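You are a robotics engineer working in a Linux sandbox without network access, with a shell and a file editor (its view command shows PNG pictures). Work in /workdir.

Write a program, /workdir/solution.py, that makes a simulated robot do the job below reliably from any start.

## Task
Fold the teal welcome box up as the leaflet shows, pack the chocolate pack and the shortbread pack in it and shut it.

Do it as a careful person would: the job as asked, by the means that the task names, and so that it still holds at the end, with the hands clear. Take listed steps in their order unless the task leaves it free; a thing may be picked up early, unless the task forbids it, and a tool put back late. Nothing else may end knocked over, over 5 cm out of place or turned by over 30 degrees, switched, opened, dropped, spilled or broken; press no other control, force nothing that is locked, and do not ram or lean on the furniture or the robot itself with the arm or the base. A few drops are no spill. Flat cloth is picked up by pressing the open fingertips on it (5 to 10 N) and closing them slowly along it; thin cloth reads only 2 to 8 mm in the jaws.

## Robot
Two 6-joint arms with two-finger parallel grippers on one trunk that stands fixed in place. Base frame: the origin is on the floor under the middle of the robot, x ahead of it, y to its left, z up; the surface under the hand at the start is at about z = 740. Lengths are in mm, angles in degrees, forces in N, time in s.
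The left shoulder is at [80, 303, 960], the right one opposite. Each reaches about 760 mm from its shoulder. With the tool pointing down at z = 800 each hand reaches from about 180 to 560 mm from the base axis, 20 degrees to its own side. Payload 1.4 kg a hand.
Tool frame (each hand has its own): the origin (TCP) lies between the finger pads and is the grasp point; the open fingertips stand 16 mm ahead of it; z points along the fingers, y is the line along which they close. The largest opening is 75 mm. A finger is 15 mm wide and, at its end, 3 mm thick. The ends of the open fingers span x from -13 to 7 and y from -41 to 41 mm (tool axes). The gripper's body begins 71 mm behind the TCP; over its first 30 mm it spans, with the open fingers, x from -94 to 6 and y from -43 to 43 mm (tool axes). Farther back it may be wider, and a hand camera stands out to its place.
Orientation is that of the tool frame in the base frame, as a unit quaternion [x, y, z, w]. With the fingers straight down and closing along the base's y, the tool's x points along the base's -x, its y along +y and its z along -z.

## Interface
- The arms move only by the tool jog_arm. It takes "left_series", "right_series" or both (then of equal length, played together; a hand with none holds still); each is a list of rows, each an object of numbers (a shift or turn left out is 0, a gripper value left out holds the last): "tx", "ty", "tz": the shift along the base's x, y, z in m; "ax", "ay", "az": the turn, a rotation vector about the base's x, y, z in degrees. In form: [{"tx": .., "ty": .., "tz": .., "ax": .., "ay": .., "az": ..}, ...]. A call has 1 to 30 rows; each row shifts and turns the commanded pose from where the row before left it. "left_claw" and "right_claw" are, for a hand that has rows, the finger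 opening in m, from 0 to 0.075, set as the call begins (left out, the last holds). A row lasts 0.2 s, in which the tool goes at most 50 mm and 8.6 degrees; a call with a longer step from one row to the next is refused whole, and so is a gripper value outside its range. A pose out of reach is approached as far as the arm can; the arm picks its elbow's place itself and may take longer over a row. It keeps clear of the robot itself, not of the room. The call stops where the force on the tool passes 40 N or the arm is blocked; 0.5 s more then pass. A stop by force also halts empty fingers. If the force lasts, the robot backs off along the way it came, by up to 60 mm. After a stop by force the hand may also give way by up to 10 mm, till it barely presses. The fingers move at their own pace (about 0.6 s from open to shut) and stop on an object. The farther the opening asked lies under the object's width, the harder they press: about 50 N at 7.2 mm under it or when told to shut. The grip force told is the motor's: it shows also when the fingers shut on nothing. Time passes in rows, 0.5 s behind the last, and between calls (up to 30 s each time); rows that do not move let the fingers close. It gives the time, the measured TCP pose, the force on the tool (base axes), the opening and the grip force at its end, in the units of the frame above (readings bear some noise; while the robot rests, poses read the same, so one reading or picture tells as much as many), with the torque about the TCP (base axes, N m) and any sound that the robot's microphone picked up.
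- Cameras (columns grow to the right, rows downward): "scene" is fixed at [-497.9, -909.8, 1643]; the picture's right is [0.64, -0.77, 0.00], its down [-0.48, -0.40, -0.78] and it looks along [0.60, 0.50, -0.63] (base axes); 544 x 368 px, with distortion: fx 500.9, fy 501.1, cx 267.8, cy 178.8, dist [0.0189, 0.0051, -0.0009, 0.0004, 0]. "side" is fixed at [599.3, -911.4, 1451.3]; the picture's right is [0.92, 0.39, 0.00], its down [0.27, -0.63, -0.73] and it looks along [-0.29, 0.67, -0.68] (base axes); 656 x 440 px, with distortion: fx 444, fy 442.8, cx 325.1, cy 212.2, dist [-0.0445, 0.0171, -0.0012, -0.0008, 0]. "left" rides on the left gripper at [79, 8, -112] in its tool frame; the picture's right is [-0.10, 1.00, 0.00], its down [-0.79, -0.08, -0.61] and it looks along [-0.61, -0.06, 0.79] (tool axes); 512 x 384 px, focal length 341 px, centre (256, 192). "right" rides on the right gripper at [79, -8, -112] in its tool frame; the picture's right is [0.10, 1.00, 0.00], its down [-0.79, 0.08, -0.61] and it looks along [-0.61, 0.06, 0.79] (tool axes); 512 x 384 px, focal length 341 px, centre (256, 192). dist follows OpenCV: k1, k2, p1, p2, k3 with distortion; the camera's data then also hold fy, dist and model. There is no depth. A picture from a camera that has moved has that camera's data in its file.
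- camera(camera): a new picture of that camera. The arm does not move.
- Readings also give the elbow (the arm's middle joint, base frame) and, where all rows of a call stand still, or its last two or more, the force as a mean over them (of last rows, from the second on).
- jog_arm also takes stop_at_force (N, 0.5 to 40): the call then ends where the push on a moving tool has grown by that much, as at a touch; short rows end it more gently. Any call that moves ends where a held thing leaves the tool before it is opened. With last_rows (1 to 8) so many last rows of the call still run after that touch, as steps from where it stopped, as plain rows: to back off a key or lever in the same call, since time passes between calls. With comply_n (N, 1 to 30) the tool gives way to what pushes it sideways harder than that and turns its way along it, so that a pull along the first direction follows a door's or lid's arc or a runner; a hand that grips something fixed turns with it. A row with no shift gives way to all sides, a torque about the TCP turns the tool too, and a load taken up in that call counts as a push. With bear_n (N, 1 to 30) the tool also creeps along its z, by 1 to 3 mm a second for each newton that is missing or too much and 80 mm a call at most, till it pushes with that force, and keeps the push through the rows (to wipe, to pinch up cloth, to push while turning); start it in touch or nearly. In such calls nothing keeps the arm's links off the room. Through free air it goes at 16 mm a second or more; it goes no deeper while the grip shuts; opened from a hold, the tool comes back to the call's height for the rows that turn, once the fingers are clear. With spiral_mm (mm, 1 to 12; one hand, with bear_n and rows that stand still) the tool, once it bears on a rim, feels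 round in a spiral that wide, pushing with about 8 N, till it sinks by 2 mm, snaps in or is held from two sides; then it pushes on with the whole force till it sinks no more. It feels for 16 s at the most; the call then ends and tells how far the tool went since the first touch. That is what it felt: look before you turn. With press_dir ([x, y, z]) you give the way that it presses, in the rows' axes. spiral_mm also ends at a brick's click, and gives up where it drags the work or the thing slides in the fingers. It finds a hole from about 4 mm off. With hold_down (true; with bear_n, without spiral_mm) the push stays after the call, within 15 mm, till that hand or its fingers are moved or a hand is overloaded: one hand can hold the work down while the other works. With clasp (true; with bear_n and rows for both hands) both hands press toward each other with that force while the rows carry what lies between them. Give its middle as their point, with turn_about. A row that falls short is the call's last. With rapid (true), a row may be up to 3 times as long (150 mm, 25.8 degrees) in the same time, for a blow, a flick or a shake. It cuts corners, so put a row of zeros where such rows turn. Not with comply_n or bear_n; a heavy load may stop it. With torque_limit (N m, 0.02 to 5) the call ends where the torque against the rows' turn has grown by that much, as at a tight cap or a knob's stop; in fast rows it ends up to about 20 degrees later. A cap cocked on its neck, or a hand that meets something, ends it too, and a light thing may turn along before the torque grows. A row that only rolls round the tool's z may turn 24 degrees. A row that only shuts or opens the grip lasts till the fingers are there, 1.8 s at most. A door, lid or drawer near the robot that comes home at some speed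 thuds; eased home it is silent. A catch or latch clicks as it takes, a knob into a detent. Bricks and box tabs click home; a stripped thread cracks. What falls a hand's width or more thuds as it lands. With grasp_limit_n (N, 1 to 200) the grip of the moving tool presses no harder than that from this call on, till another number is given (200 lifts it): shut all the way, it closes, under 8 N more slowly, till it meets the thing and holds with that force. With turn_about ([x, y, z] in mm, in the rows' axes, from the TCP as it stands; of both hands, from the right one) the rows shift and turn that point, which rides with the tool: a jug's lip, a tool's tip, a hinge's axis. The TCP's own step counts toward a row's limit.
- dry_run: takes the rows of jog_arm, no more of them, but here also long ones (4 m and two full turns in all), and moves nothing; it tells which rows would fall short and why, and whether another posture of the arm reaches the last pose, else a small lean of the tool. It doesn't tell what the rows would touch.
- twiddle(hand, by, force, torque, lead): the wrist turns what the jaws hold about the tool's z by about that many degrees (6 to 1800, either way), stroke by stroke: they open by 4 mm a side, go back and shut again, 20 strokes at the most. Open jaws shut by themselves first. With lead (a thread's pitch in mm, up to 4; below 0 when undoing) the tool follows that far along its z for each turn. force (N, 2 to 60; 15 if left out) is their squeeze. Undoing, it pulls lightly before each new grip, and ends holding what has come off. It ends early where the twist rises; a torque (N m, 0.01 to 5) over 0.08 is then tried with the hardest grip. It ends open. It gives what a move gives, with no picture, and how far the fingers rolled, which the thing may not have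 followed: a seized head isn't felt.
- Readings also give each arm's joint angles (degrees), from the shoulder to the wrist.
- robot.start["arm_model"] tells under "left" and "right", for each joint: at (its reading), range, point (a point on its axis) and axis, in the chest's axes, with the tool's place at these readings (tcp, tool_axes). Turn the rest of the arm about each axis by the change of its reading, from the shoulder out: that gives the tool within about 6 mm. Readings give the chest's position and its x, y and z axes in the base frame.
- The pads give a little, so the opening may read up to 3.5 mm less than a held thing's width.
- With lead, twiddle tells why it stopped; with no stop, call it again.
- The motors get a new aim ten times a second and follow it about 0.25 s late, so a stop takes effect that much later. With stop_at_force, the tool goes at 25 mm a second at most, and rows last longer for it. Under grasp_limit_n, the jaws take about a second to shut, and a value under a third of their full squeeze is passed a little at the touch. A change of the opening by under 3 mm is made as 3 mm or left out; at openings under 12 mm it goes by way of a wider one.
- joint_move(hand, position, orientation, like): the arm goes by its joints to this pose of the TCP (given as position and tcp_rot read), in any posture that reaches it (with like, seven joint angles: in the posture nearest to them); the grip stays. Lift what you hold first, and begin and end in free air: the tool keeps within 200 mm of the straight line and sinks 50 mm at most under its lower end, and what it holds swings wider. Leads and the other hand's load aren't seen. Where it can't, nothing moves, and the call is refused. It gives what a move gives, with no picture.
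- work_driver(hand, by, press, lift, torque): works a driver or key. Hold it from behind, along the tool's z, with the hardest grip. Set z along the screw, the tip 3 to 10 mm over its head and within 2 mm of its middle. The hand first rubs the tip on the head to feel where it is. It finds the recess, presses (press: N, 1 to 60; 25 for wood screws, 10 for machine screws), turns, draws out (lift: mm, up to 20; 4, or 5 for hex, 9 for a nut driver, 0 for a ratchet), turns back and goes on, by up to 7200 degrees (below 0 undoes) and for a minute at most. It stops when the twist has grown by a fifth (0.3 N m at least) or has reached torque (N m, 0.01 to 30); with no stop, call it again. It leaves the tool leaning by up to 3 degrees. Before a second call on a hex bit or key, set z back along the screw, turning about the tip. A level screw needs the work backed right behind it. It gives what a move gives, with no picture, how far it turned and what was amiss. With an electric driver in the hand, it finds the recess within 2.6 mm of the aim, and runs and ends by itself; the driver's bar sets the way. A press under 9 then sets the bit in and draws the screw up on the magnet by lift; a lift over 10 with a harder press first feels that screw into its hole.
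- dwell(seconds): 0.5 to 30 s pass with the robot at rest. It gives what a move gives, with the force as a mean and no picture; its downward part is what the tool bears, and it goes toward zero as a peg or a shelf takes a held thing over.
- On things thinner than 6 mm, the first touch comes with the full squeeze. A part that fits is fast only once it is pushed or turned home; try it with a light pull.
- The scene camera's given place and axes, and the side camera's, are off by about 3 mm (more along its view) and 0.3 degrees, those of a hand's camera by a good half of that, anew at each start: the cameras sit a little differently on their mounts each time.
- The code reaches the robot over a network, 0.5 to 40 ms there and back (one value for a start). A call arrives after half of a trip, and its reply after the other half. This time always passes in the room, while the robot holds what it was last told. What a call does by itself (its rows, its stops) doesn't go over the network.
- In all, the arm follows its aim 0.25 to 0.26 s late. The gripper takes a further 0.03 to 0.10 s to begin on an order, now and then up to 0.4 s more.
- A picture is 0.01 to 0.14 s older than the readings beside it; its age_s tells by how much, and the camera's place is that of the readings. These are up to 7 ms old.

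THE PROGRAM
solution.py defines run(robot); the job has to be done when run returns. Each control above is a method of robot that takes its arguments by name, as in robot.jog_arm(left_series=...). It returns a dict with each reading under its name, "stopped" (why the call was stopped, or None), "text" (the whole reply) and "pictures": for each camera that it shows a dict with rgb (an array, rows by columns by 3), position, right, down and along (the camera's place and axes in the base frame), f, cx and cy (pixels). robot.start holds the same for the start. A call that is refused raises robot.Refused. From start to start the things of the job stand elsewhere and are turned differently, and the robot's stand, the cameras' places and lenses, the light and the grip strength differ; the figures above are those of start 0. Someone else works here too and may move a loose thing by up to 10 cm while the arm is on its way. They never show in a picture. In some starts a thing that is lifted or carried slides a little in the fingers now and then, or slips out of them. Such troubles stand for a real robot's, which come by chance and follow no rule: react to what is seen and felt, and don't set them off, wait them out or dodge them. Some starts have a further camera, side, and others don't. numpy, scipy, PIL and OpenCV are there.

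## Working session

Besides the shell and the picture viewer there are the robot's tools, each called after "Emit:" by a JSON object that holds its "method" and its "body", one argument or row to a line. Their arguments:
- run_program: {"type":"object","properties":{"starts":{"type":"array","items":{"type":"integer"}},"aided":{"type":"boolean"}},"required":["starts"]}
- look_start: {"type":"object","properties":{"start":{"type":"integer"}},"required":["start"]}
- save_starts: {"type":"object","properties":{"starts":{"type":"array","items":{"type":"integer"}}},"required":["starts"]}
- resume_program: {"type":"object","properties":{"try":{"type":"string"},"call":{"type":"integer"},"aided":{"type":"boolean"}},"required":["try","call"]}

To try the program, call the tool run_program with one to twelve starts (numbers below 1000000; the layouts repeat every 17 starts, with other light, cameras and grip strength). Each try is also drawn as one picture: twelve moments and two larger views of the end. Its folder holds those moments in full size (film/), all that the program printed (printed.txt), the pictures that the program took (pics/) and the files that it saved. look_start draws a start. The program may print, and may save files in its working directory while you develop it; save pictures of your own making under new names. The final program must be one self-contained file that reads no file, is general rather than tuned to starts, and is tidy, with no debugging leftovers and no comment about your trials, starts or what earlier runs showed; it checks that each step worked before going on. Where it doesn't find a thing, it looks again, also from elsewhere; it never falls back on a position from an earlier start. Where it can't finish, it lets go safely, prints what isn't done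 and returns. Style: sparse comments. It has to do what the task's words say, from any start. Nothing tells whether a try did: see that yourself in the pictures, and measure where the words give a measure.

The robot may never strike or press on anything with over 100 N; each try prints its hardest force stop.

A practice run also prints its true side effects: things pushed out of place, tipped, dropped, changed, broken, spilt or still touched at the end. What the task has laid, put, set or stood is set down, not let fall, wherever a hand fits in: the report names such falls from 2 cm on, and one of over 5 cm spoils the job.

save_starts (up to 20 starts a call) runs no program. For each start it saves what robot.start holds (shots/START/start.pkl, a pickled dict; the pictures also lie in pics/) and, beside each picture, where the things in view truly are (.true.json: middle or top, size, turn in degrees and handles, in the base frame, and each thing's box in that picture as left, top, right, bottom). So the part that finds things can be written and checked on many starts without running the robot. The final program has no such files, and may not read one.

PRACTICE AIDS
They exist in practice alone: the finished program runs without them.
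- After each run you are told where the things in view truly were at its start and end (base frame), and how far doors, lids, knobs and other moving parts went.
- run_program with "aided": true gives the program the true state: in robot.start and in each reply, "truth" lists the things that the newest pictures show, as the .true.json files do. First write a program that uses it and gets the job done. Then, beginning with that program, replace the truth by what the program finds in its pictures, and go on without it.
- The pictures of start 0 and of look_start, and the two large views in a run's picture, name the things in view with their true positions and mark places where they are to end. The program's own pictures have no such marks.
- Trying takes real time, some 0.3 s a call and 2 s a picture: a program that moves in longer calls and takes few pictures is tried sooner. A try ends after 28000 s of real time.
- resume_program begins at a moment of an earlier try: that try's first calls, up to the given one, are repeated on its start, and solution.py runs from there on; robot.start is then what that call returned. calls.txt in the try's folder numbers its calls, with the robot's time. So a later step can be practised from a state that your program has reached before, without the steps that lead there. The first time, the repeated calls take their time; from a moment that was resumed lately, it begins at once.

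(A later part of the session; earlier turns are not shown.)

```bash
cd /workdir; sed -n 561,1090p solution.py
```

```text
        if self.dist.any():
            xy = cv2.undistortPoints(xy.reshape(-1, 1, 2), np.eye(3), self.dist).reshape(xy.shape)
        return np.concatenate([xy, np.ones(xy.shape[:-1] + (1,))], -1) @ self.R.T

    def on_plane(self, uv, z):
        rays = self.rays(uv)
        return self.C + rays * (z - self.C[2]) / np.minimum(rays[..., 2:], -1e-3)

    def inside(self, uv, depth, border=3):
        return (depth > 20) & (uv > border).all(-1) & (uv < self.size - border).all(-1)

    def fill(self, image, points, value=1, offset=0, hull=False):
        """Paint a polygon or a convex body, cut off before the camera."""
        depth = (points - self.C) @ self.R[:, 2] - 15
        n = len(points)
        pairs = [(i, j) for i in range(n) for j in range(n) if i != j] if hull and depth.min() < 0 else \
            [(i, (i + 1) % n) for i in range(n)]
        kept = []
        for i, j in pairs:
            if depth[i] > 0:
                kept.append(points[i])
            if depth[i] * depth[j] < 0:
                kept.append(points[i] + (points[j] - points[i]) * depth[i] / (depth[i] - depth[j]))
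        if len(kept) > 2:
            uv = np.int32(np.clip(self.project(np.array(kept))[0] + offset - 0.5, -3e4, 3e4) * 8)
            cv2.fillPoly(image, [cv2.convexHull(uv) if hull else uv], value, shift=3)

    def hide_arms(self, arms, own=None):
        self.hidden[:] = 0
        for hand, arm in arms.items():
            mask = np.zeros_like(self.hidden)
            p, R = arm.pose()
            pieces = hand_pieces(arm.width)
            for piece in pieces[:-3] if hand == own else pieces:
                self.fill(mask, piece @ R.T + p, hull=True)
            if hand != own:
                ball = cuboid([-38] * 3, [38] * 3)
                for a, b in arm_links(hand, arm.q):
                    self.fill(mask, np.vstack([a + ball, b + ball]), hull=True)
            self.hidden |= cv2.dilate(mask, np.ones((9, 9), np.uint8))
        if own is None:
            self.fill(self.hidden, PLATFORM, hull=True)


PLATFORM = cuboid((-130, -420, 850), (125, 420, 900))


def sample(image, uv):
    flat = (uv.reshape(-1, uv.shape[-2], 2) - 0.5).astype(np.float32)
    out = cv2.remap(image, flat[..., 0], flat[..., 1], cv2.INTER_LINEAR, borderMode=cv2.BORDER_REPLICATE)
    return out.reshape(uv.shape[:-1] + image.shape[2:])


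def silhouette(view, Rs, ts, pad=0):
    image = np.zeros(tuple(view.size[::-1] + 2 * pad), np.uint8)
    for outline, R, t in zip(OUTLINES, Rs, ts):
        view.fill(image, outline @ R.T + t, offset=pad)
    return image


def teal_level(view):
    strong = view.teal[(view.teal > 0.2) & (view.hidden == 0)]
    return 0.5 * np.median(strong) if len(strong) > 200 else 0.18


def turn_camera_onto_box(view, place, angles, pad=72):
    """Turn a poorly known camera so that the model covers the teal in its picture."""
    Rs, ts = panel_frames(place, angles)
    votes = np.where(view.hidden > 0, 0, np.where(view.teal > view.level, 1, -1)).astype(np.float32)
    votes = cv2.resize(votes, None, fx=0.25, fy=0.25, interpolation=cv2.INTER_AREA)
    start, best = view.R, (-np.inf, view.R)
    for roll in np.arange(-9, 10, 3) * RAD:
        view.R = start @ rz(roll)
        model = cv2.resize(np.float32(silhouette(view, Rs, ts, pad)), None, fx=0.25, fy=0.25, interpolation=cv2.INTER_AREA)
        score = cv2.matchTemplate(model, votes, cv2.TM_CCORR)
        score -= 0.03 * ((np.indices(score.shape) - pad // 4) ** 2).sum(0)
        _, value, _, at = cv2.minMaxLoc(score)
        if value > best[0]:
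            shift = (np.array(at) * 4 - pad) / view.focal
            best = (value, view.R @ ry(shift[0]) @ rx(-shift[1]))
    view.R = best[1]


def visible_edges(view, place, angles):
    """Points where the picture should change from teal to something else, the way out of the teal,
    how the points shift that way with the unknowns, and their panels."""
    Rs, ts = panel_frames(place, angles)
    use = (EDGE_CREASE < 0) | (np.abs(angles[EDGE_CREASE]) > 0.5)
    panel, cut = EDGE_PANEL[use], EDGE_CREASE[use] < 0
    point = np.einsum('nij,nj->ni', Rs[panel], EDGE_POINT[use]) + ts[panel]
    normal, face = np.einsum('nij,nj->ni', Rs[panel], EDGE_NORMAL[use]), Rs[panel][:, :, 2]
    ray, along = point - view.C, np.cross(face, normal)
    out = np.cross(ray, along)
    out /= np.linalg.norm(out, axis=1)[:, None] + 1e-9
    out *= np.sign((out * normal).sum(1))[:, None]
    near = HALF * np.where(cut[:, None], -np.sign((ray * face).sum(1))[:, None] * face, out)
    wide = cut & ((ray * normal).sum(1) < 0) & (np.abs((out * near).sum(1)) * view.focal[0] > np.linalg.norm(ray, axis=1))
    point = np.vstack([point + near, (point - near)[wide]])
    panel, out, along = (np.concatenate([a, a[wide]]) for a in (panel, out, along))
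    uv, depth = view.project(point)
    keep = view.inside(uv, depth, 5)
    panel, point, out, along, uv, depth = (a[keep] for a in (panel, point, out, along, uv, depth))
    if not len(uv):
        return uv, uv, np.zeros((0, 9 + len(CREASES))), panel
    probes = point - view.C + np.array([-2.2, -0.8, 0.8, 2.2])[:, None, None] * out * (depth / view.focal[0])[:, None]
    met, teal = (a.reshape(4, -1) for a in cast(view.C, probes.reshape(-1, 3), Rs, ts))
    keep = (teal[0] == teal[1]) & (teal[1] != teal[2]) & (teal[2] == teal[3]) & (met[1:3] == panel).any(0)
    out *= np.where(teal[0], 1, -1)[:, None]
    panel, point, out, along, uv = (a[keep] for a in (panel, point, out, along, uv))
    slope = np.stack([view.project(point + 0.1 * e)[0] - uv for e in np.eye(3)], -1) * 10
    tangent = np.einsum('nij,nj->ni', slope, along)
    n = np.c_[tangent[:, 1], -tangent[:, 0]]
    n /= np.linalg.norm(n, axis=1)[:, None] + 1e-9
    n *= np.sign((np.einsum('nij,nj->ni', slope, out) * n).sum(1))[:, None]
    keep = (sample(view.hidden, uv[:, None] + n[:, None] * [[-3], [4]]) == 0).all(1) if len(uv) else keep[:0]
    panel, point, slope, n, uv = (a[keep] for a in (panel, point, slope, n, uv))
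    g = np.einsum('ni,nij->nj', n, slope)
    J = np.zeros((len(uv), 9 + len(CREASES)))
    J[:, :3], J[:, 3:6] = -g, -np.cross(point - view.C, g)
    J[:, 6:8], J[:, 8] = g[:, :2], np.cross(point - ts[0], g)[:, 2]
    axes = np.einsum('cij,cj->ci', Rs[1:], CREASE_AXIS)
    moments = np.cross(np.einsum('cij,cj->ci', Rs[1:], CREASE_AT) + ts[1:], axes)
    J[:, 9:] = MOVED_BY[panel] * (np.cross(point, g) @ axes.T + g @ moments.T)
    return uv, n, J, panel


def find_edges(view, uv, n, reach):
    """Offset along n to where the teal ends near each point, and whether it does."""
    far = int(np.ceil(reach.max())) + 4
    s = np.arange(-far, far + 0.1, 0.5)
    spots = uv[:, None] + n[:, None] * s[:, None]
    rgb, teal = sample(view.rgb, spots), sample(view.teal, spots)
    bad = (sample(view.hidden, spots) > 0) | ~view.inside(spots, 100, 1)
    s, tint = s[6:-6], rgb[..., 1] - rgb[..., 0]
    step = tint[:, 4:-8] - tint[:, 8:-4]
    valid = (teal[:, 1:-11] > view.level) & (np.minimum(teal[:, 8:-4], teal[:, 11:-1]) < view.level) & ~bad[:, :-12] & ~bad[:, 12:]
    score = np.where(valid & (np.abs(s) <= reach[:, None]), step / (np.abs(tint[:, 1:-11]) + 5), 0)
    score *= 1 - 0.4 * np.minimum(np.abs(s) / reach[:, None], 1)
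    k = score.argmax(1)
    weight = np.maximum(step, 0) ** 2 * (np.abs(np.arange(len(s)) - k[:, None]) <= 3)
    return (weight * s).sum(1) / (weight.sum(1) + 1e-9), score.max(1) > 0.15


def slide_box_onto_teal(view, place, angles, far):
    """The place, at most so far off, at which the model covers the teal in a picture best."""
    grid = np.indices((200, 200)).transpose(1, 2, 0) * 4.0 - 400 + place[:2]
    uv, depth = view.project(np.concatenate([grid, np.full((200, 200, 1), TABLE + 5)], -1))
    votes = np.where(sample(view.teal, uv) > view.level, 1, -1) * (view.inside(uv, depth) & (sample(view.hidden, uv) == 0))
    pad, best = int(far / 4), (-np.inf, place)
    votes = np.pad(np.float32(votes), pad)
    for turn in np.arange(-3, 3.1) * 2.5 * RAD if far < 50 else np.arange(-12, 13) * 3 * RAD:
        model = np.zeros((200, 200), np.float32)
        for outline, R, t in zip(OUTLINES, *panel_frames(place + [0, 0, turn], angles)):
            corners = outline @ R.T + t
            shadow = corners[:, :2] + (corners - view.C)[:, :2] * np.clip((corners[:, 2:] - TABLE - 5) / np.maximum(view.C[2] - corners[:, 2:], 1), -1, 3)
            cv2.fillPoly(model, [np.int32((shadow - place[:2] + 400)[:, ::-1] * 2)], 1, shift=3)
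        score = cv2.matchTemplate(votes, model, cv2.TM_CCORR) - 0.05 * ((np.indices((2 * pad + 1,) * 2) - pad) ** 2).sum(0)
        _, value, _, at = cv2.minMaxLoc(score)
        best = max(best, (value, place + [4 * (at[1] - pad), 4 * (at[0] - pad), turn]), key=lambda b: b[0])
    return best[1]


class Belief:
    """Joint Gaussian estimate of both arms' calibration, the fixed cameras, the box's place and its creases."""
    SLOT = {'left': slice(0, 31), 'right': slice(31, 62), 'scene': slice(62, 68), 'side': slice(68, 74)}
    BOX = slice(74, 77 + len(CREASES))

    def __init__(self, arms, packs):
        self.arms, self.packs = arms, packs
        fixed = np.r_[3, 3, 3, np.full(3, 0.3 * RAD)]
        self.x = np.r_[CAL_MEAN, CAL_MEAN, np.zeros(15 + len(CREASES))]
        self.P = np.diag(np.r_[CAL_SD, CAL_SD, fixed, fixed, 10, 10, 0.05, np.full(len(CREASES), 1e-3)] ** 2)
        self.calibrate()

    def calibrate(self):
        for hand, arm in self.arms.items():
            arm.cal = self.x[self.SLOT[hand]].copy()

    @property
    def place(self):
        return self.x[74:77]

    @property
    def angles(self):
        return self.x[77:]

    @property
    def state(self):
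        return np.r_[self.x[self.BOX], 0]

    def angle(self, name):
        return self.angles[CREASES.index(name)] / RAD

    def doubt(self, name):
        k = 77 + CREASES.index(name)
        return np.sqrt(self.P[k, k]) / RAD

    def loosen(self, mm=0.0, turn=0.0, creases=0.0):
        self.P[self.BOX, self.BOX] += np.diag(np.r_[mm, mm, turn * RAD, creases * RAD * (self.angles > 0.1)] ** 2)

    def expect(self, name, degrees, spread):
        k = 77 + CREASES.index(name)
        self.x[k], self.P[k], self.P[:, k] = degrees * RAD, 0, 0
        self.P[k, k] = (spread * RAD) ** 2

    def assume(self, state):
        """Expect the box in a state that a hand should have left it in."""
        before, self.place[:] = self.place.copy(), state[:3]
        self.take_packs_along(before)
        for name, now, angle in zip(CREASES, self.angles.copy(), state[3:]):
            if abs(angle - now) > 1e-3:
                self.expect(name, angle / RAD, 8)

    def take_packs_along(self, before):
        for name, pack in self.packs.items():
            offset, turn = pack.centre - [*before[:2], 0], self.place[2] - before[2]
            if np.abs(offset @ rz(before[2]))[:2].max() < 80:
                self.packs[name] = pack.moved(*(rz(turn) @ offset + [*self.place[:2], 0] - pack.centre), turn)

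    def camera(self, name, picture, values):
        if name in self.arms:
            return self.arms[name].camera(values)
        return picture['position'] + values[:3], rot(values[3:]) @ camera_axes(picture)

    def view(self, name, picture):
        view = View(picture, *self.camera(name, picture, self.x[self.SLOT[name]]))
        view.hide_arms(self.arms, name if name in self.arms else None)
        view.level = teal_level(view)
        return view

    def sensitivity(self, name, picture):
        """How the camera's pose, the box's place and the creases follow from the state."""
        slot = self.SLOT[name]
        C0, R0 = self.camera(name, picture, self.x[slot])
        A = np.zeros((9 + len(CREASES), len(self.x)))
        A[6:, self.BOX] = np.eye(3 + len(CREASES))
        for k in range(slot.start, slot.stop):
            values = self.x[slot].copy()
            values[k - slot.start] += 1e-4
            C, R = self.camera(name, picture, values)
            D = R @ R0.T
            A[:6, k] = np.r_[C - C0, D[2, 1], D[0, 2], D[1, 0]] * 1e4
        return A

    def match(self, name, picture, skip):
        sight = Sight(self, name, picture)
        y = np.zeros(len(sight.S))
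        if sight.vague > 1.5 * RAD:
            turn_camera_onto_box(sight.view, self.place, self.angles)
            y[3:6] = rotvec(sight.view.R @ sight.R.T)
        fit = sight.fit(y, skip)
        for far in (40, 140):
            if fit.share < 0.82 and sight.vague < 1.5 * RAD:
                fit = max(fit, sight.refit(far, skip), key=lambda f: f.merit)
        return sight, fit

    def update(self, name, picture, free=None, scores=None):
        """Fit the model to a picture and return the share of its edges that was found. The crease free may
        stand at any angle; how well each of SWEEP fits is added to scores."""
        skip = MOVED_BY[:, CREASES.index(free)] if free else np.zeros(len(NAMES), bool)
        sight, fit = self.match(name, picture, skip)
        sight.anew = fit.anew
        if free and fit.share > 0.5:
            total, k = scores + sight.sweep(fit.y, free), 9 + CREASES.index(free)
            fit.y[k] = SWEEP[total.argmax()] * RAD - self.angles[k - 9]
            fit = sight.fit(fit.y, skip & False, (5, 3, 2.5), [k], 4 * RAD)
            if fit.share > SURE:
                scores[:] = total
        if fit.share > SURE:
            before = self.place.copy()
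            for k, (value, spread) in fit.anew.items():
                j = self.BOX.start + k - 6
                self.x[j], self.P[j], self.P[:, j] = self.x[j] + value, 0, 0
                self.P[j, j] = spread ** 2
            K = self.P @ sight.A.T @ np.linalg.inv(fit.S)
            self.x += K @ (fit.y - fit.mean)
            self.P -= K @ (fit.S - fit.after) @ K.T
            self.P = (self.P + self.P.T) / 2
            self.take_packs_along(before)
            self.calibrate()
        return fit.share


SWEEP = np.arange(-6, 153, 3.0)
SURE = 0.72


class Sight:
    """One picture against the belief. The unknowns are the changes of the camera's pose, the box's place and the creases."""

    def __init__(self, belief, name, picture):
        self.view, self.box, self.A = belief.view(name, picture), belief.x[belief.BOX].copy(), belief.sensitivity(name, picture)
        for pack in belief.packs.values():
            self.view.fill(self.view.hidden, pack.corners(3), hull=True)
        self.C, self.R, self.S = self.view.C, self.view.R, self.A @ belief.P @ self.A.T
        self.vague, self.anew = np.sqrt(np.trace(self.S[3:6, 3:6])), {}
        shift, turn = (0.6 + 150 * self.vague ** 2, 0.12 * RAD + 0.3 * self.vague ** 2) if name in SIGN else (0.2, 0.02 * RAD)
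        self.S[:6, :6] += np.diag(np.repeat([shift, turn], 3) ** 2)

    def edges(self, y):
        self.view.C, self.view.R = self.C + y[:3], rot(y[3:6]) @ self.R
        return visible_edges(self.view, self.box[:3] + y[6:9], self.box[3:] + y[9:])

    def fit(self, y, skip, limits=(22, 16, 11, 7, 5, 3, 2.5), anew=(), spread=0.0):
        """Unknowns listed in anew forget what was believed and begin at y."""
        fit = SimpleNamespace(y=y.copy(), mean=np.zeros(len(y)), S=self.S.copy(), share=0.0, merit=0.0,
                              anew={**self.anew, **{k: (y[k], s) for k, s in zip(anew, np.ones(len(anew)) * spread)}})
        for k, (value, sd) in fit.anew.items():
            fit.mean[k], fit.S[k], fit.S[:, k] = value, 0, 0
            fit.S[k, k] = sd ** 2
        prior = np.linalg.inv(fit.S)
        for limit in limits:
            uv, n, J, panel = self.edges(fit.y)
            uv, n, J = (a[~skip[panel]] for a in (uv, n, J))
            if len(uv) < 10:
                fit.share = fit.merit = 0.0
                break
            reach = np.clip(3.5 * np.sqrt(((J @ fit.S) * J).sum(1)), 2.5, limit)
            offset, found = find_edges(self.view, uv, n, reach)
            move = np.zeros(len(y))
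            for _ in range(3):
                weight = found / (1 + ((offset - J @ move) / (0.25 * reach)) ** 2) / (0.6 + 0.1 * reach) ** 2
                fit.after = np.linalg.inv(J.T @ (J * weight[:, None]) + prior)
                move = fit.after @ (J.T @ (weight * offset) - prior @ (fit.y - fit.mean))
            fit.y += move
            good = (found & (np.abs(offset - J @ move) < 1.2)).sum()
            fit.share, fit.merit = good / max(len(uv), 25), 2 * good - len(uv) - 15 * bool(fit.anew)
        return fit

    def refit(self, far, skip):
        """Fit as if the box had been moved."""
        y = np.zeros(len(self.S))
        self.view.C, self.view.R = self.C, self.R
        y[6:9] = slide_box_onto_teal(self.view, self.box[:3], self.box[3:], far) - self.box[:3]
        return self.fit(y, skip, anew=[6, 7, 8], spread=np.array([8, 8, 3 * RAD]))

    def sweep(self, y, name):
        """For each angle of one crease, the edges that are found less those that are missing."""
        k, y, scores = 9 + CREASES.index(name), y.copy(), []
        for angle in SWEEP * RAD:
            y[k] = angle - self.box[k - 6]
            uv, n, J, _ = self.edges(y)
            if len(uv):
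                slack = 1.5 + 1.5 * RAD * np.abs(J[:, k])
                offset, found = find_edges(self.view, uv, n, slack + 1)
                scores.append((2 * found / (1 + (offset / slack) ** 4) - 1).sum())
            else:
                scores.append(0)
        return np.array(scores)


GRID_ORIGIN, GRID_STEP, GRID_SHAPE = np.array([-100.0, -900.0]), 4.0, (300, 420)


def table_grid(z=TABLE):
    cells = np.indices(GRID_SHAPE).transpose(1, 2, 0) * GRID_STEP + GRID_ORIGIN
    return np.concatenate([cells, np.full(GRID_SHAPE + (1,), z)], -1)


def find_blank(views):
    """Place of the flat blank from pictures of the table, and the share of it that shows teal."""
    votes = np.zeros(GRID_SHAPE, np.float32)
    for view in views:
        uv, depth = view.project(table_grid())
        seen = view.inside(uv, depth) & (sample(view.hidden, uv) == 0)
        votes += seen * np.where(sample(view.teal, uv) > view.level, 1, -1)
    votes = np.pad(np.clip(votes, -1, 1), 90)
    best = (-np.inf, None, 1)
    for yaw in np.arange(0, 360, 3) * RAD:
        model = np.zeros((181, 181), np.float32)
        for outline in OUTLINES:
            cv2.fillPoly(model, [np.int32(((outline @ rz(yaw).T)[:, 1::-1] / GRID_STEP + 90) * 8)], 1, shift=3)
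        area = model.sum()
        model -= 0.5 * (cv2.dilate(model, np.ones((9, 9), np.uint8)) - model)
        _, value, _, at = cv2.minMaxLoc(cv2.matchTemplate(votes, model, cv2.TM_CCORR))
        if value > best[0]:
            best = (value, np.r_[GRID_ORIGIN + GRID_STEP * np.array(at[::-1]), yaw], area)
    return best[1], best[0] / best[2]


# ---------------------------------------------------------------- the leaflet, the table and the packs

SLOPE = np.array([0.5, 0, 0.866])
DRAWINGS = [(u, w) for w in (221, 134) for u in (-150, -50, 52, 150)] + [(-100, 46), (100, 46)]
MARGINS = [(u, w) for w in (180, 92) for u in (-150, -50, 50, 150)] + [(-180, 46), (0, 46), (180, 46)]
PACKS = {'chocolate': (115.0, 50.0, 19.0), 'shortbread': (110.0, 52.0, 21.0)}


def on_leaflet(places, points):
    """Points of the leaflet (to the right, up its slope) in the room; a place is the middle of its foot and its turn."""
    u, w = np.array(points, float).T
    c, s = np.cos(places[..., 2:]), np.sin(places[..., 2:])
    x, y = SLOPE[0] * w, -u
    return np.stack([places[..., :1] + c * x - s * y, places[..., 1:2] + s * x + c * y, TABLE + 4 + SLOPE[2] * w + 0 * c], -1)


def find_leaflet(views):
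    """The leaflet's place by its teal drawings, and how well they match, up to 1."""
    points = [(u + du, w + dw) for u, w in DRAWINGS for du, dw in ((-16, 6), (16, -6))] + MARGINS
    weights = np.r_[np.full(2 * len(DRAWINGS), 0.5 / len(DRAWINGS)), np.full(len(MARGINS), -1.5 / len(MARGINS))]
    tints = [cv2.GaussianBlur(np.clip((view.teal - np.median(view.teal) - 0.03) / 0.08, 0, 1) * (view.hidden == 0), (0, 0), 1.5) for view in views]

    def match(places):
        spots, total = on_leaflet(places, points), 0
        for view, tint in zip(views, tints):
            uv, depth = view.project(spots)
            total = total + (sample(tint, uv) * view.inside(uv, depth)) @ weights
        return total / len(views)

    def around(place, steps, counts):
        return place + (np.indices(2 * np.array(counts) + 1).reshape(3, -1).T - counts) * steps
    coarse = np.vstack([places[np.argsort(match(places))[-3:]] for places in
                        (around([680, -150, turn * RAD], (12, 12, 0), (24, 48, 0)) for turn in range(-48, 49, 6))])
    fine = np.vstack([around(place, (3, 3, 1.5 * RAD), (4, 4, 3)) for place in coarse[np.argsort(match(coarse))[-6:]]])
    scores = match(fine)
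    return fine[scores.argmax()], scores.max()


def leaflet_corners(place):
    face = on_leaflet(place, [(u, w) for u in (-210, 210) for w in (0, 300)])
    return np.vstack([face, face[::2] + rz(place[2]) @ [195, 0, 0]])


def balanced(view):
    """The picture's three colours, each as a share of the table's."""
    uv, depth = view.project(table_grid()[95:165, 140:310])
    colours = sample(view.rgb, uv)[view.inside(uv, depth) & (sample(view.hidden, uv) == 0)] + 2
    beige = colours[(np.abs(colours[:, 1:] / colours[:, :1] - [0.88, 0.68]) < [0.1, 0.14]).all(1) & (colours[:, 0] > 50)]
    return np.moveaxis((view.rgb + 2) / (np.median(beige, 0) if len(beige) > 30 else [160, 143, 112]), -1, 0)


def from_above(view, image, z=TABLE):
    """An image of votes laid on the table's grid."""
    uv, depth = view.project(table_grid(z))
    return sample(np.float32(image), uv) * (view.inside(uv, depth) & (sample(view.hidden, uv) == 0))


def find_rim(views):
    """How near and how far to the left the table top reaches, as far as the views show it."""
    votes = 0
    for view in views:
        red, green, blue = balanced(view)
        beige = (np.abs(blue / red - 0.97) < 0.14) & (np.abs(green / red - 1) < 0.06) & (red > 0.35)
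        votes = votes + from_above(view, np.where(beige, 1, np.where(view.teal > view.level, 0, -1)))
    top = cv2.morphologyEx(np.uint8(votes > 0), cv2.MORPH_OPEN, np.ones((5, 5), np.uint8))
    near = [np.argmax(column) for column in top.T[150:310] if column.any()]
    left = [len(row) - 1 - np.argmax(row[::-1]) for row in top[95:165] if row.any()]
    return GRID_ORIGIN + GRID_STEP * np.array([np.percentile(near, 25), np.median(left)]) if near and left else None


class Pack:
    def __init__(self, size, centre, yaw):
        self.size, self.centre, self.yaw = np.array(size, float), np.array(centre, float), yaw

    def corners(self, margin=0.0):
        return cuboid(-self.size / 2 - margin, self.size / 2 + margin) @ rz(self.yaw).T + self.centre

    def moved(self, x, y, z, turn):
        return Pack(self.size, self.centre + [x, y, z], self.yaw + turn)


def pack_votes(view, name):
    red, green, blue = balanced(view) * np.array([1, 0.89, 0.7])[:, None, None]
    hue, depth = (green - blue) / np.maximum(red - blue, 0.02), (red - blue) / (red + blue)
    found = (hue > 0.15) & (hue < 0.52) & (depth > 0.16) & (red < 0.85) if name == 'chocolate' else (hue > 0.53) & (hue < 0.9) & (depth > 0.36)
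    found = cv2.morphologyEx(cv2.medianBlur(np.uint8(found), 3), cv2.MORPH_CLOSE, np.ones((7, 7), np.uint8))
    return np.where(view.hidden > 0, 0, 2.0 * found - 1).astype(np.float32)


def find_pack(view, name, floor=TABLE):
    """A pack as it lies flat or on its edge in a view, and the share of it that shows in its colour; or None and 0."""
    votes = pack_votes(view, name)
    length, width, height = PACKS[name]
    grid = from_above(view, votes, floor + 0.7 * height)
    grid[(table_grid()[..., 0] > 800) | (np.abs(table_grid()[..., 1]) > 620)] = -1
    _, labels, stats, _ = cv2.connectedComponentsWithStats(np.uint8(grid > 0))
    areas = stats[1:, 4] * GRID_STEP ** 2
    if not len(areas) or areas.max() < 1000:
        return None, 0.0
    cells = np.argwhere(labels == 1 + np.abs(np.log(areas / 7000)).argmin()) * GRID_STEP + GRID_ORIGIN
    axis = np.linalg.eigh(np.cov(cells.T))[1][:, 1]

    def covered(pack):
        image = np.zeros(votes.shape, np.uint8)
        view.fill(image, pack.corners(), hull=True)
        return votes[image > 0]
    fits = []
    for size in ((length, width, height), (length, height, width)):
        pack = Pack(size, [*cells.mean(0), floor + size[2] / 2], np.arctan2(axis[1], axis[0]))
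        score = covered(pack).sum()
        for step in (16, 8, 4, 2, 1, 0.5):
            for _ in range(6):
                c, s = step * np.cos(pack.yaw), step * np.sin(pack.yaw)
                tries = [pack.moved(*(sign * np.array(move))) for move in ((c, s, 0, 0), (-s, c, 0, 0), (0, 0, 0, step / 50)) for sign in (1, -1)]
                scores = [covered(other).sum() for other in tries]
                if max(scores) <= score:
                    break
                pack, score = tries[np.argmax(scores)], max(scores)
        fits.append((score * (1.0 if fits else 1.08), pack))
    pack = max(fits, key=lambda fit: fit[0])[1]
    uv = view.project(pack.corners())[0]
    return pack, (covered(pack) > 0).sum() / max(cv2.contourArea(cv2.convexHull(np.float32(uv))), len(covered(pack)), 1)


# ---------------------------------------------------------------- room to move


def surface(corners, step):
    points = [corners]
    for a, b, c in corners[ConvexHull(corners).simplices]:
        n = int(max(np.linalg.norm(b - a), np.linalg.norm(c - a), np.linalg.norm(c - b)) / step) + 1
        i, j = np.indices((n + 1, n + 1)).reshape(2, -1)
        points.append(a + (np.outer(i, b - a) + np.outer(j, c - a))[i + j <= n] / n)
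    points = np.vstack(points)
    return points[np.unique(np.round(points / step), axis=0, return_index=True)[1]]


@lru_cache(None)
def hand_cloud(width):
    return np.vstack([surface(piece, 6 if k in (0, 4) else 14) for k, piece in enumerate(hand_pieces(width))])


PANEL_CLOUDS = []
for _k in range(len(NAMES)):
    _cells = np.argwhere(BLANK[::5 * FINE, ::5 * FINE] == _k)[:, ::-1] * 5.0 - [160, 210]
    PANEL_CLOUDS.append(np.vstack([np.c_[_cells, np.zeros(len(_cells))], EDGE_POINT[EDGE_PANEL == _k]]))


def box_cloud(place, angles):
    return np.vstack([c @ R.T + t for c, R, t in zip(PANEL_CLOUDS, *panel_frames(place, angles))])
```

```bash
cd /workdir; sed -n 1091,1620p solution.py
```

```text
def box_distance(points, corners):
    return np.linalg.norm(np.maximum(np.maximum(corners.min(0) - points, points - corners.max(0)), 0), axis=1).min()


MAST = cuboid((-60, -50, 0), (45, 50, 1500))
NOTHING = np.array([[3000, 0, 1000.0]])


class Space:
    """What one hand has to keep clear of."""

    def __init__(self, arm, other, postures, things, brushed, fixtures):
        """postures: the joint angles and openings that the other arm has or will have."""
        self.arm = arm
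        poses = [(*real_fk(other.hand, q, other.cal), width) for q, width in postures]
        self.other_hand = cKDTree(np.vstack([hand_cloud(round(width)) @ R.T + p for p, R, width in poses]))
        self.other_arm = cKDTree(np.vstack([arm_spine(other.hand, q) for q, _ in postures]))
        self.things, self.brushed, self.fixtures = cKDTree(things), cKDTree(brushed), cKDTree(fixtures)

    def guarded(self, q, width):
        """Distance of a commanded pose from where the robot's own guard would hold it back."""
        p, R = fk(self.arm.hand, q)
        local = hand_cloud(round(width))
        return min(box_distance(local[local[:, 0] < 8] @ R.T + p, PLATFORM) - 43,
                   box_distance(local[local[:, 0] >= 8] @ R.T + p, PLATFORM) - 29)

    def rate(self, poses):
        """How well the hand fits into these poses (position, axes, opening, push): 1 is roomy, under 0 it does not."""
        solved = [self.arm.solve(*pose[:2]) for pose in poses]
        margins = [min(margin for _, margin in solved) / RAD - 6]
        if margins[0] < 0 or max(np.abs(a[0] - b[0]).max() for a in solved for b in solved) > 3.3:
            return -1.0
        work = rest = guard = np.inf
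        for (p, R, width, push), (q, _) in zip(poses, solved):
            local = hand_cloud(round(width))
            cloud = local @ R.T + p
            upper = cloud[local[:, 2] < -20]
            work = min(work, self.things.query(cloud, distance_upper_bound=20)[0].min(),
                       self.brushed.query(upper, distance_upper_bound=20)[0].min(), upper[:, 2].min() - TABLE)
            rest = min(rest, self.gaps(q, width)[1])
            lead = self.arm.strain(q, push)
            guard = min(guard, self.guarded(q, width), self.guarded(q + lead, width))
            margins.append(min((q + lead - Q_LO).min(), (Q_HI - q - lead).min()) / RAD - 3)
        return min(min(margins) / 16, (work - 4) / 14, (rest - 10) / 25, (guard - 8) / 20, 1)

    def gaps(self, q, width):
        """Distances to the work and the table, and to the robot and the furniture."""
        p, R = real_fk(self.arm.hand, q, self.arm.cal)
        cloud, spine = hand_cloud(round(width)) @ R.T + p, arm_spine(self.arm.hand, q)

        def near(tree, points, bound=70):
            return min(tree.query(points, distance_upper_bound=bound)[0].min(), bound)
        work = min(near(self.things, cloud), cloud[:, 2].min() - TABLE)
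        rest = min(near(self.other_hand, cloud), near(self.other_arm, cloud, 112) - 42, near(self.other_hand, spine, 112) - 42,
                   near(self.other_arm, spine, 154) - 84, near(self.fixtures, cloud), near(self.fixtures, spine, 112) - 42,
                   box_distance(cloud, PLATFORM) - 12, self.guarded(q, width) + 15, box_distance(cloud, MAST), box_distance(spine, MAST) - 42)
        return work, rest


def joint_line(hand, a, b, step=40.0, turn=7.0):
    reach = np.linalg.norm(jacobian(hand, (a + b) / 2) @ (b - a) * [1, 1, 1, 0, 0, 0])
    n = int(np.ceil(max(reach / step, np.abs(b - a).max() / RAD / turn, 1)))
    return [a + (b - a) * (k + 1) / n for k in range(n)]


def frame(z, y):
    """Tool axes with the fingers along z and closing as nearly along y as can be."""
    z = unit(z)
    y = unit(y - z * (z @ y))
    return np.c_[np.cross(y, z), y, z]


def heading(degrees):
    return np.array([np.cos(degrees * RAD), np.sin(degrees * RAD), 0])


def leaning(toward, lean, spin):
    """Tool axes: fingers down with the camera on the side spin, then tipped by lean so that they point toward a heading."""
    return rot(np.cross(heading(toward), UP) * lean * RAD) @ rz((spin - 180) * RAD) @ DOWN


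class Cell(Rig):
    """The robot with what it knows of the table."""

    def __init__(self, robot):
        super().__init__(robot)
        self.packs, self.fixtures, self.rim, self.holder = {}, NOTHING, None, None
        self.squeezes = self.pressings = 0
        self.belief, self.creased = Belief(self.arms, self.packs), set()
        self.random = np.random.default_rng(0)

    def spot(self, x, y, z=0.0):
        """A point of the box's frame (z over the table) in the room."""
        place = self.belief.place
        return rz(place[2]) @ [x, y, z] + [place[0], place[1], TABLE]

    def way(self, x, y, z=0.0):
        return rz(self.belief.place[2]) @ [x, y, z]

    def in_box(self, p):
        return (p - self.spot(0, 0)) @ rz(self.belief.place[2])

    def space(self, hand, skip=None, postures=None):
        """The room for a hand. Work on the panels in skip leaves these out, and lets the fingertips brush what they hang on."""
        frames = [panel_frame(self.belief.state, name) for name in NAMES]
        clouds = {name: cloud @ R.T + t for name, cloud, (R, t) in zip(NAMES, PANEL_CLOUDS, frames)}
        brushed = clouds.pop(PANELS[skip[0]][0], NOTHING) if skip else NOTHING
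        things = np.vstack([cloud for name, cloud in clouds.items() if name not in (skip or ())] +
                           [surface(pack.corners(), 6) for pack in self.packs.values()] + [NOTHING])
        other = self.arms[OTHER[hand]]
        return Space(self.arms[hand], other, postures or [(other.q, other.width)],
                     things if skip is None else things[things[:, 2] > TABLE + 8], brushed, self.fixtures)

    def beside(self, move):
        """The room for the other hand during a move."""
        arm = self.arms[move.hand]
        return self.space(OTHER[move.hand], (), [(arm.solve(*pose[:2])[0], pose[2]) for pose in move.outline(True)])

    def choose(self, moves, skip):
        """The moves that fit while the other hand is parked, best first. A move has a hand, an outline of poses and a cost."""
        spaces = {hand: self.space(hand, skip, [(ik(OTHER[hand], *HOME[OTHER[hand]])[0], 75)]) for hand in SIGN}
        for move in moves:
            move.fit = spaces[move.hand].rate(move.outline())
        return sorted((move for move in moves if move.fit > 0), key=lambda move: move.cost - move.fit)

    def route(self, hand, goal, width, space=None, room=25.0):
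        """Joint rows from here to the goal angles that keep clear of everything, or None."""
        arm, space = self.arms[hand], space or self.space(hand)
        start = arm.aim if arm.synced else arm.q
        first_width = max(width, arm.width)
        ends = np.array([space.gaps(start, first_width), space.gaps(goal, width)])

        def raised(q, by):
            p, R = fk(hand, q)
            inward = unit([60 - p[0], 300 * SIGN[hand] - p[1], 0])
            for lean, back in ((0, 0), (10, 0), (20, 0), (20, 40), (30, 80)):
                up, margin = ik(hand, p + by * UP + back * inward, rot(np.cross(UP, inward) * lean * RAD) @ R)
                if margin > 0.05:
                    return up
            return q

        def clear(rows, slack):
            tips = np.array([fk(hand, q)[0] for q in [start] + rows])
            gone = np.cumsum(np.linalg.norm(np.diff(tips, axis=0), axis=1))
            for q, s in zip(rows, gone):
                need = np.minimum(room, (ends + 0.25 * np.maximum([[s - slack], [gone[-1] - s - slack]], 0)).min(0) - 3)
                if (np.array(space.gaps(q, first_width if s < 120 else width)) < need).any():
                    return False
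            return True
        home = ik(hand, *HOME[hand])[0]
        detours = [(0, 0, []), (0, 60, []), (60, 0, []), (60, 60, []), (120, 120, []), (200, 200, []),
                   (60, 60, [home]), (140, 140, [home]), (220, 220, [home])]
        for slack, (first, last, via) in [(0, detour) for detour in detours] + [(70, detour) for detour in detours[3:]]:
            stops = [start] + ([raised(start, first)] if first else []) + via + ([raised(goal, last)] if last else []) + [goal]
            if clear([q for a, b in zip(stops, stops[1:]) for q in joint_line(hand, a, b, 20, 5)], slack):
                return [q for a, b in zip(stops, stops[1:]) for q in joint_line(hand, a, b)]
        return None

    def travel(self, hand, p, R, width=None, room=25.0):
        arm = self.arms[hand]
        if not arm.synced:
            self.sync(arm)
        goal, margin = arm.solve(p, R)
        rows = self.route(hand, goal, arm.width if width is None else width, room=room) if margin > 0.02 else None
        if rows is None:
            raise Trouble(f'the {hand} hand has no free way to {np.round(p)}')
        self.run_rows(hand, rows, width)

    def run_rows(self, hand, rows, width=None):
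        arm = self.arms[hand]
        rows = rows[:-1] + [rows[-1] + 0.3 * (([arm.aim] + rows)[-2] - rows[-1]), rows[-1]]
        moved = rows[-1] - ([arm.aim] * 3 + rows)[-4]
        if self.play({hand: [arm.command(q) for q in rows]}, None if width is None else {hand: width}):
            arm.learn(moved * (moved * arm.push > 0) * (np.abs(arm.push) == 1))

    def picture(self, name):
        return self.robot.camera(camera=name)['pictures'][name]

    def look(self, name, *sweep):
        return self.belief.update(name, self.picture(name), *sweep)

    def worth(self, hand, q):
        """How much a picture from these joint angles would tell."""
        belief, arm = self.belief, self.arms[hand]
        blank = dict(rgb=np.zeros((384, 512, 3), np.uint8), f=340.6, cx=256, cy=192)
        kept, arm.q = arm.q, q
        view = belief.view(hand, blank)
        A = belief.sensitivity(hand, blank)
        arm.q = kept
        uv, _, J, _ = visible_edges(view, belief.place, belief.angles)
        J = J[view.inside(uv, 100, 15)]
        H = J.T @ J
        noise = np.diag(np.r_[np.full(3, 0.6), np.full(3, 0.12 * RAD), np.zeros(len(H) - 6)] ** 2)
        H = H @ np.linalg.inv(np.eye(len(H)) + noise @ H)
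        return np.linalg.slogdet(np.eye(len(H)) + A @ belief.P @ A.T @ H)[1] * min(1, len(J) / 60)

    def vantage(self, hand, centre, spread, distances, worth, sight=(-0.42, 0, 0.9), tries=24):
        """Take the hand's camera to the best of some places from which it sees a point."""
        arm, space = self.arms[hand], self.space(hand)
        if not arm.synced:
            self.sync(arm)
        unsure = np.sqrt(np.trace(self.belief.P[self.belief.SLOT[hand], self.belief.SLOT[hand]][3:6, 3:6])) > 4 * RAD
        options = []
        for _ in range(800):
            aim = centre + np.r_[self.random.uniform(-spread, spread, 2), 0]
            ahead = bearing(hand, aim)
            R = leaning(ahead + self.random.uniform(-90, 90), self.random.uniform(-10, 40), ahead + 180 + self.random.uniform(-95, 95))
            way = R @ unit(sight)
            p = aim - way * self.random.uniform(*distances) - R @ arm.mount[0]
            q, margin = ik(hand, p, R)
            if margin > 0.15 and way[2] < -0.5 and abs(p[1]) < 540 and min(space.gaps(q, 75)) > (60 if unsure else 35):
                options.append((worth(q, way) - 0.7 * np.abs(q - arm.q).max(), len(options), q))
                if len(options) == tries:
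                    break
        for _, _, q in sorted(options, reverse=True)[:6]:
            rows = self.route(hand, q, 75, space, 45 if unsure else 25)
            if rows:
                self.run_rows(hand, rows, 75)
                return True
        return False

    def survey(self, hand, at=None, spread=110.0, sweep=()):
        """Look at the box from where the hand's camera learns most about it; give the share of its edges that was found."""
        return (self.vantage(hand, self.spot(0, 30) if at is None else at, spread, (210, 360), lambda q, way: self.worth(hand, q))
                and self.look(hand, *sweep))

    def peer(self, hand, at, distance, sight=(-0.42, 0, 0.9)):
        """A steep view of a point on the table, or None."""
        if self.vantage(hand, np.r_[at[:2], TABLE], 8, (distance, distance + 70), lambda q, way: -20 * way[2], sight):
            return self.belief.view(hand, self.picture(hand))
        return None

    def locate(self, hand):
        for tries in range(7):
            self.belief.loosen(5, 2, 2 * tries)
            if self.survey(hand) > max(0.86 - 0.05 * tries, SURE):
                return
            if tries in (3, 5):
                self.look('scene')
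        raise Trouble('the box is not to be seen where it was')

    def check(self, hand, name, spread=10.0):
        """See where a crease has come to rest."""
        self.belief.expect(name, self.belief.angle(name), spread)
        self.belief.loosen(6, 2)
        k, scores = NAMES.index(name), np.zeros(len(SWEEP))
        for tries in range(5):
            R, t = (part[k] for part in panel_frames(self.belief.place, self.belief.angles))
            seen = self.survey(hand, (R @ OUTLINES[k].mean(0) + t) * [1, 1, 0] + TABLE * UP, 45 + 15 * tries, (name, scores)) > SURE
            lead = scores.max() - scores[np.abs(SWEEP - SWEEP[scores.argmax()]) > 12].max()
            if seen and lead > 16 - 4 * tries and self.belief.doubt(name) < 2 + tries:
                return self.belief.angle(name)
            self.belief.expect(name, self.belief.angle(name), spread)
            if not seen:
                self.belief.loosen(creases=6)
        raise Trouble(f'the {name} is not to be seen')

    def review(self, hand, names, shapes):
        """See which of some sets of angles these creases are nearest to; the first one takes the most room."""
        belief, rows = self.belief, [CREASES.index(name) for name in names]
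        states, merits = [shaped(belief.state, dict(zip(names, shape))) for shape in shapes], np.zeros(len(shapes))
        R, t = panel_frame(states[0], names[0])
        found = np.array(shapes, float)
        for _ in range(3):
            belief.assume(states[0])
            if self.vantage(hand, R @ OUTLINES[NAMES.index(names[0])].mean(0) + t, 50, (270, 380), lambda q, way: self.worth(hand, q)):
                picture = self.picture(hand)
                for k, shape in enumerate(shapes):
                    for name, angle in zip(names, shape):
                        belief.expect(name, angle, 7)
                    fit = belief.match(hand, picture, np.zeros(len(NAMES), bool))[1]
                    merits[k] += fit.merit
                    if fit.share > SURE:
                        found[k] = shape + fit.y[9:][rows] / RAD
            if np.diff(np.sort(merits))[-1] > 80:
                break
        for name, angle in zip(names, found[merits.argmax()]):
            belief.expect(name, angle, 8)

    def park(self, hand):
        if np.linalg.norm(self.arms[hand].pose()[0] - HOME[hand][0]) > 40:
            self.travel(hand, *HOME[hand])


def bearing(hand, p):
    return np.degrees(np.arctan2(p[1] - 300 * SIGN[hand], p[0] - 60))


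OTHER = {'left': 'right', 'right': 'left'}
HOME = {h: (np.array([290, 400 * s, 990.0]), leaning(20 * s, 15, 180 + 20 * s)) for h, s in SIGN.items()}


# ---------------------------------------------------------------- moves

LENGTH = {'side': 49.2, 'front': 49.2, 'inner': 48.1, 'top': 54.8, 'flap': 40.8, 'wing': 40.8, 'front ear': 60.7, 'back ear': 56.7}
PLACES = {'side': (0, -35, 35), 'inner': (0, -15, 15), 'top': (0, -15, 15), 'flap': (0, -40, 40), 'wing': (222, 205, 240)}

FRONT = ['front', 'top', 'inner']


def kind(name):
    return name.strip('+-')


def carried_by(name):
    return [n for n, moved in zip(NAMES, MOVED_BY[:, CREASES.index(name)]) if moved]


def sets_to(angle):
    """Where a crease comes to rest after it has been held at an angle."""
    return max(0.65 * (angle - 11), 0)


def lowest_corner(R, ys):
    corners = np.array([(x, y, 16.0) for x in (-5, 6) for y in ys])
    return corners[(corners @ R[2]).argmin()]


def give(cell, hand, pose, push):
    """How far the arm yields to a push."""
    q = ik(hand, *pose)[0]
    return np.linalg.norm(jacobian(hand, q)[:3] @ cell.arms[hand].strain(q, push / 10)) * 10


def wrapped(angle, period=2 * np.pi):
    return (angle + period / 2) % period - period / 2


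class Hold:
    """Shut fingers pressing on a point; given a path of points, they take what they press on along it."""
    within = np.inf

    def __init__(self, cell, force, hand, path, turn, lean, spin):
        self.hand, self.push = hand, -force * UP
        ahead = bearing(hand, np.mean(path, 0))
        self.R = leaning(ahead + turn, lean, ahead + spin)
        self.tip = lowest_corner(self.R, (-3, 3))
        self.path = np.array(path) - self.R @ self.tip
        self.p = self.path[0]
        self.cost = give(cell, hand, (self.p, self.R), self.push) / 300

    def outline(self):
        return [(p, self.R, 0, self.push) for p in self.path[::4]] + [(self.p + 60 * UP, self.R, 0, 0 * UP)]

    def stance(self):
        return [(self.p, self.R)]


class Crease:
    """A panel's crease in the room, at one place along it."""

    def __init__(self, state, name, shift):
        parent, at, axis, _ = PANELS[name]
        R, t = panel_frame(state, parent)
        self.length = LENGTH.get(kind(name))
        self.origin = R @ [*np.add(at, np.abs(axis) * shift), 0] + t
        self.axis, self.normal = R @ [*axis, 0], R[:, 2]
        self.out = np.cross(self.normal, self.axis)

    def along(self, angle):
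        return self.out * np.cos(angle * RAD) + self.normal * np.sin(angle * RAD)


class Pinch(Crease):
    """One fingertip stands on the lying card behind a crease, while the other takes the panel's edge up and over."""
    push = -20 * UP

    def __init__(self, cell, name, rest, back, top, hand, flip, lean, shift):
        super().__init__(cell.belief.state, name, shift)
        self.hand, self.flip, self.rest, self.back, self.top = hand, flip, rest, back, top
        self.reach = self.length * np.cos(rest * RAD)
        self.rise = self.length * np.sin(self.rest * RAD) + 25
        self.wide = 75 if rest > 50 else self.reach + back + 3
        self.R = frame(-UP + np.tan(lean * RAD) * self.axis, -flip * self.out)
        self.corner, self.hug = lowest_corner(self.R, [0])[0], self.push - 5 * self.out
        self.foot = self.origin - back * self.out + HALF * UP
        self.cost = (abs(shift - PLACES[kind(name)][0]) / 1000 + abs(lean) / 200 - top / 60 +
                     give(cell, hand, self.pose(top, 50), self.push) / 350)

    def tip(self, width, outer=False):
        return np.array([self.corner, self.flip * (-width / 2 if outer else width / 2 + 3), 16])

    def tips(self, arm):
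        p, R = arm.pose()
        return np.array([self.tip(arm.width, outer) for outer in (False, True)]) @ R.T + p

    def step_to(self, arm):
        self.foot = self.foot + self.out * ((self.tips(arm)[0] - self.foot) @ self.out)

    def pose(self, roll, width, height=0.0):
        R = rot(self.axis * roll * RAD) @ self.R
        return self.foot + height * UP - R @ self.tip(width), R

    def edgewise(self, roll, width, gap, height):
        """The outer fingertip on the table at the panel's edge."""
        R = rot(self.axis * roll * RAD) @ self.R
        return self.origin + (self.reach + gap) * self.out + (height - HALF) * UP - R @ self.tip(width, True), R

    def holding(self, angle):
        """The roll and the opening at which the outer finger holds the panel at an angle."""
        roll = np.clip(angle - 80, 0, self.top)
        tilt = (angle - roll) * RAD
        if tilt < np.pi / 2:
            return roll, self.back * np.cos(roll * RAD) + self.length * np.cos(tilt) - 3
        return roll, (self.back * np.sin(angle * RAD) + HALF * (1 + np.cos(angle * RAD))) / np.sin(tilt) - 3

    def outline(self):
        return [(*self.pose(roll, width, height), width, self.push * (height == 0))
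                for roll, width, height in ((0, self.wide, self.rise), (-3, self.wide, 0), (self.top, self.wide, 0),
                                            (self.top, self.wide - 15 if self.rest < 50 else 12, 0))]


class Grip:
    """A panel held by its faces and taken through shapes of the box. A stage is a shape (degrees by crease, or a place),
    a lift in N that leads the hand on the way there, and the seconds for which the shape is held."""
    opening, thickness, squeeze = 30, 3.0, 0

    def __init__(self, cell, name, hand, flip, lean, shift, radius, stages, cost, held=None):
        self.name, self.hand, self.stages, self.cost = name, hand, stages, cost
        if name == 'front':
            self.opening, self.thickness, self.squeeze = 36, 9.7, 3
        at, axis = (np.array([*part, 0.0]) for part in PANELS[name][1:3])
        out = np.cross(UP, axis)
        self.R = frame(-out * np.cos(lean * RAD) + axis * np.sin(lean * RAD), flip * UP)
        self.tip = np.array([6.0 if self.R[:, 0] @ out < 0 else -5.0, 0, 16])
        self.p = at + np.abs(axis) * shift + radius * out + (self.thickness / 2 - HALF) * UP - self.R @ self.tip
        self.states, self.held = [cell.belief.state], held or len(stages)
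        for shape, _, _ in stages:
            self.states.append(shaped(self.states[-1], shape))
        del self.states[0]

    def pose(self, state, back=0.0):
        R, t = panel_frame(state, self.name)
        return R @ (self.p - back * self.R[:, 2]) + t, R @ self.R

    def steps(self, k, degrees=6.0):
        a, b = self.states[k - 1:k + 1]
        far = np.linalg.norm(self.pose(a)[0] - self.pose(b)[0]) / 2.5
        return np.linspace(a, b, int(max(np.abs(b - a)[2:].max() / RAD, far) / degrees) + 2)[1:]

    def approach(self):
        return [self.pose(self.states[0], back) for back in (45, 0)]

    def outline(self, shared=False):
        states = [state for k in range(1, self.held if shared else len(self.states)) for state in self.steps(k, 36)]
        return [(*pose, self.opening, 0 * UP) for pose in self.approach()] + [(*self.pose(state), 3, 0 * UP) for state in states] + [
            (*self.pose(self.states[-1], 45), 30, 0 * UP)] * (not shared or self.held == len(self.states))


class Prop(Grip):
    """A grip on the finished front wall that keeps the tray down: by a push near the wall, and by the wall's lean beyond it."""

    def __init__(self, cell, flip, lean, shift):
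        super().__init__(cell, 'front', 'left', flip, lean, shift, 24, [({}, 0, 0)] * 2, abs(lean) / 200 + abs(shift) / 500)
        self.bearing = (*self.pose(shaped(self.states[0], {'front': 94})), -8 * UP)

    def stance(self):
        return [self.pose(self.states[0])]


class Scoop(Grip, Crease):
    """A grip on a panel that lies low: one finger goes behind its edge, and it rights itself between the closing fingers."""
    opening = 66

    def __init__(self, cell, name, rest, hand, flip, lean, shift, stages, cost, held=None):
        Crease.__init__(self, shaped(cell.belief.state, stages[0][0]), name, shift)
        self.rest, self.low = rest, stages[0][0][name]
        room = self.edge(rest)[2] - TABLE - 3 * self.along(self.low + 90)[2] - 1
        self.depth = min(room / max(self.along(self.low)[2], 0.1), 0.42 * self.length, 18)
        self.gap = np.clip(room - self.depth, 8, 15)
        super().__init__(cell, name, hand, flip, lean, shift, self.length - self.depth, stages, cost, held)

    def edge(self, angle):
        return self.origin + self.along(angle) * self.length - self.along(angle + 90) * HALF

    def behind(self, angle, width, depth, gap=0.0):
        R = self.pose(self.states[0])[1]
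        return self.edge(angle) - depth * self.along(self.low) + (width / 2 - gap) * self.along(self.low + 90) - R @ self.tip, R

    def approach(self):
        return [self.behind(self.rest, self.opening, depth, self.gap) for depth in (-25, -4, self.depth + 1)]


# ---------------------------------------------------------------- folding


class Folder(Cell):
    def wait(self, seconds):
        self.take(self.robot.dwell(seconds=seconds))

    def presses(self, hand, paths, force, leans=(20, 40), skip=()):
        return self.choose([Hold(self, force, hand, path, turn, lean, spin) for path in paths
                            for turn in (-60, -30, 0, 30, 60) for lean in leans for spin in (90, 180, 270)], skip)

    def weights(self, hand, spots, force):
        """Ways to hold the card down at one of these spots."""
        return self.presses(hand, [[self.spot(x, y, 2 * HALF)] for x, y in spots], force)

    def match(self, moves, skip, holds=None, room=20):
        """The best move, the hold of the other hand that goes with it, and how well they fit."""
        moves = self.choose(moves(), skip)[:14]
        if not moves or holds is None:
            return (moves[0], None, moves[0].fit) if moves else (None, None, 0.0)
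        holds, best, merit = holds(), (None, None, 0.0), -np.inf
        for move in moves:
            space = self.beside(move)
            for hold in holds:
                if min(move.fit, hold.fit) - move.cost - hold.cost > merit:
                    fit = min(move.fit, hold.fit, *((space.gaps(space.arm.solve(*pose)[0], 0)[1] - room) / 25 for pose in hold.stance()))
                    if fit > 0 and fit - move.cost - hold.cost > merit:
                        best, merit = (move, hold, fit), fit - move.cost - hold.cost
        return best

    def plan(self, purpose, moves, skip, holds=None, room=20):
        """Choose a move and set the other hand to its hold, or out of the way. The box is moved where nothing fits."""
        move, hold, fit = self.match(moves, skip, holds, room)
        if move is None:
            here, fits = self.belief.place.copy(), []
            places = self.places(here)[1:25]
            for place in places:
                self.belief.place[:] = place
                fits.append(self.match(moves, skip, holds, room)[2])
                if fits[-1] > 0.3:
                    break
            self.belief.place[:] = here
            if any(fits):
                self.shift(places[np.argmax(fits)])
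                move, hold, fit = self.match(moves, skip, holds, room)
```

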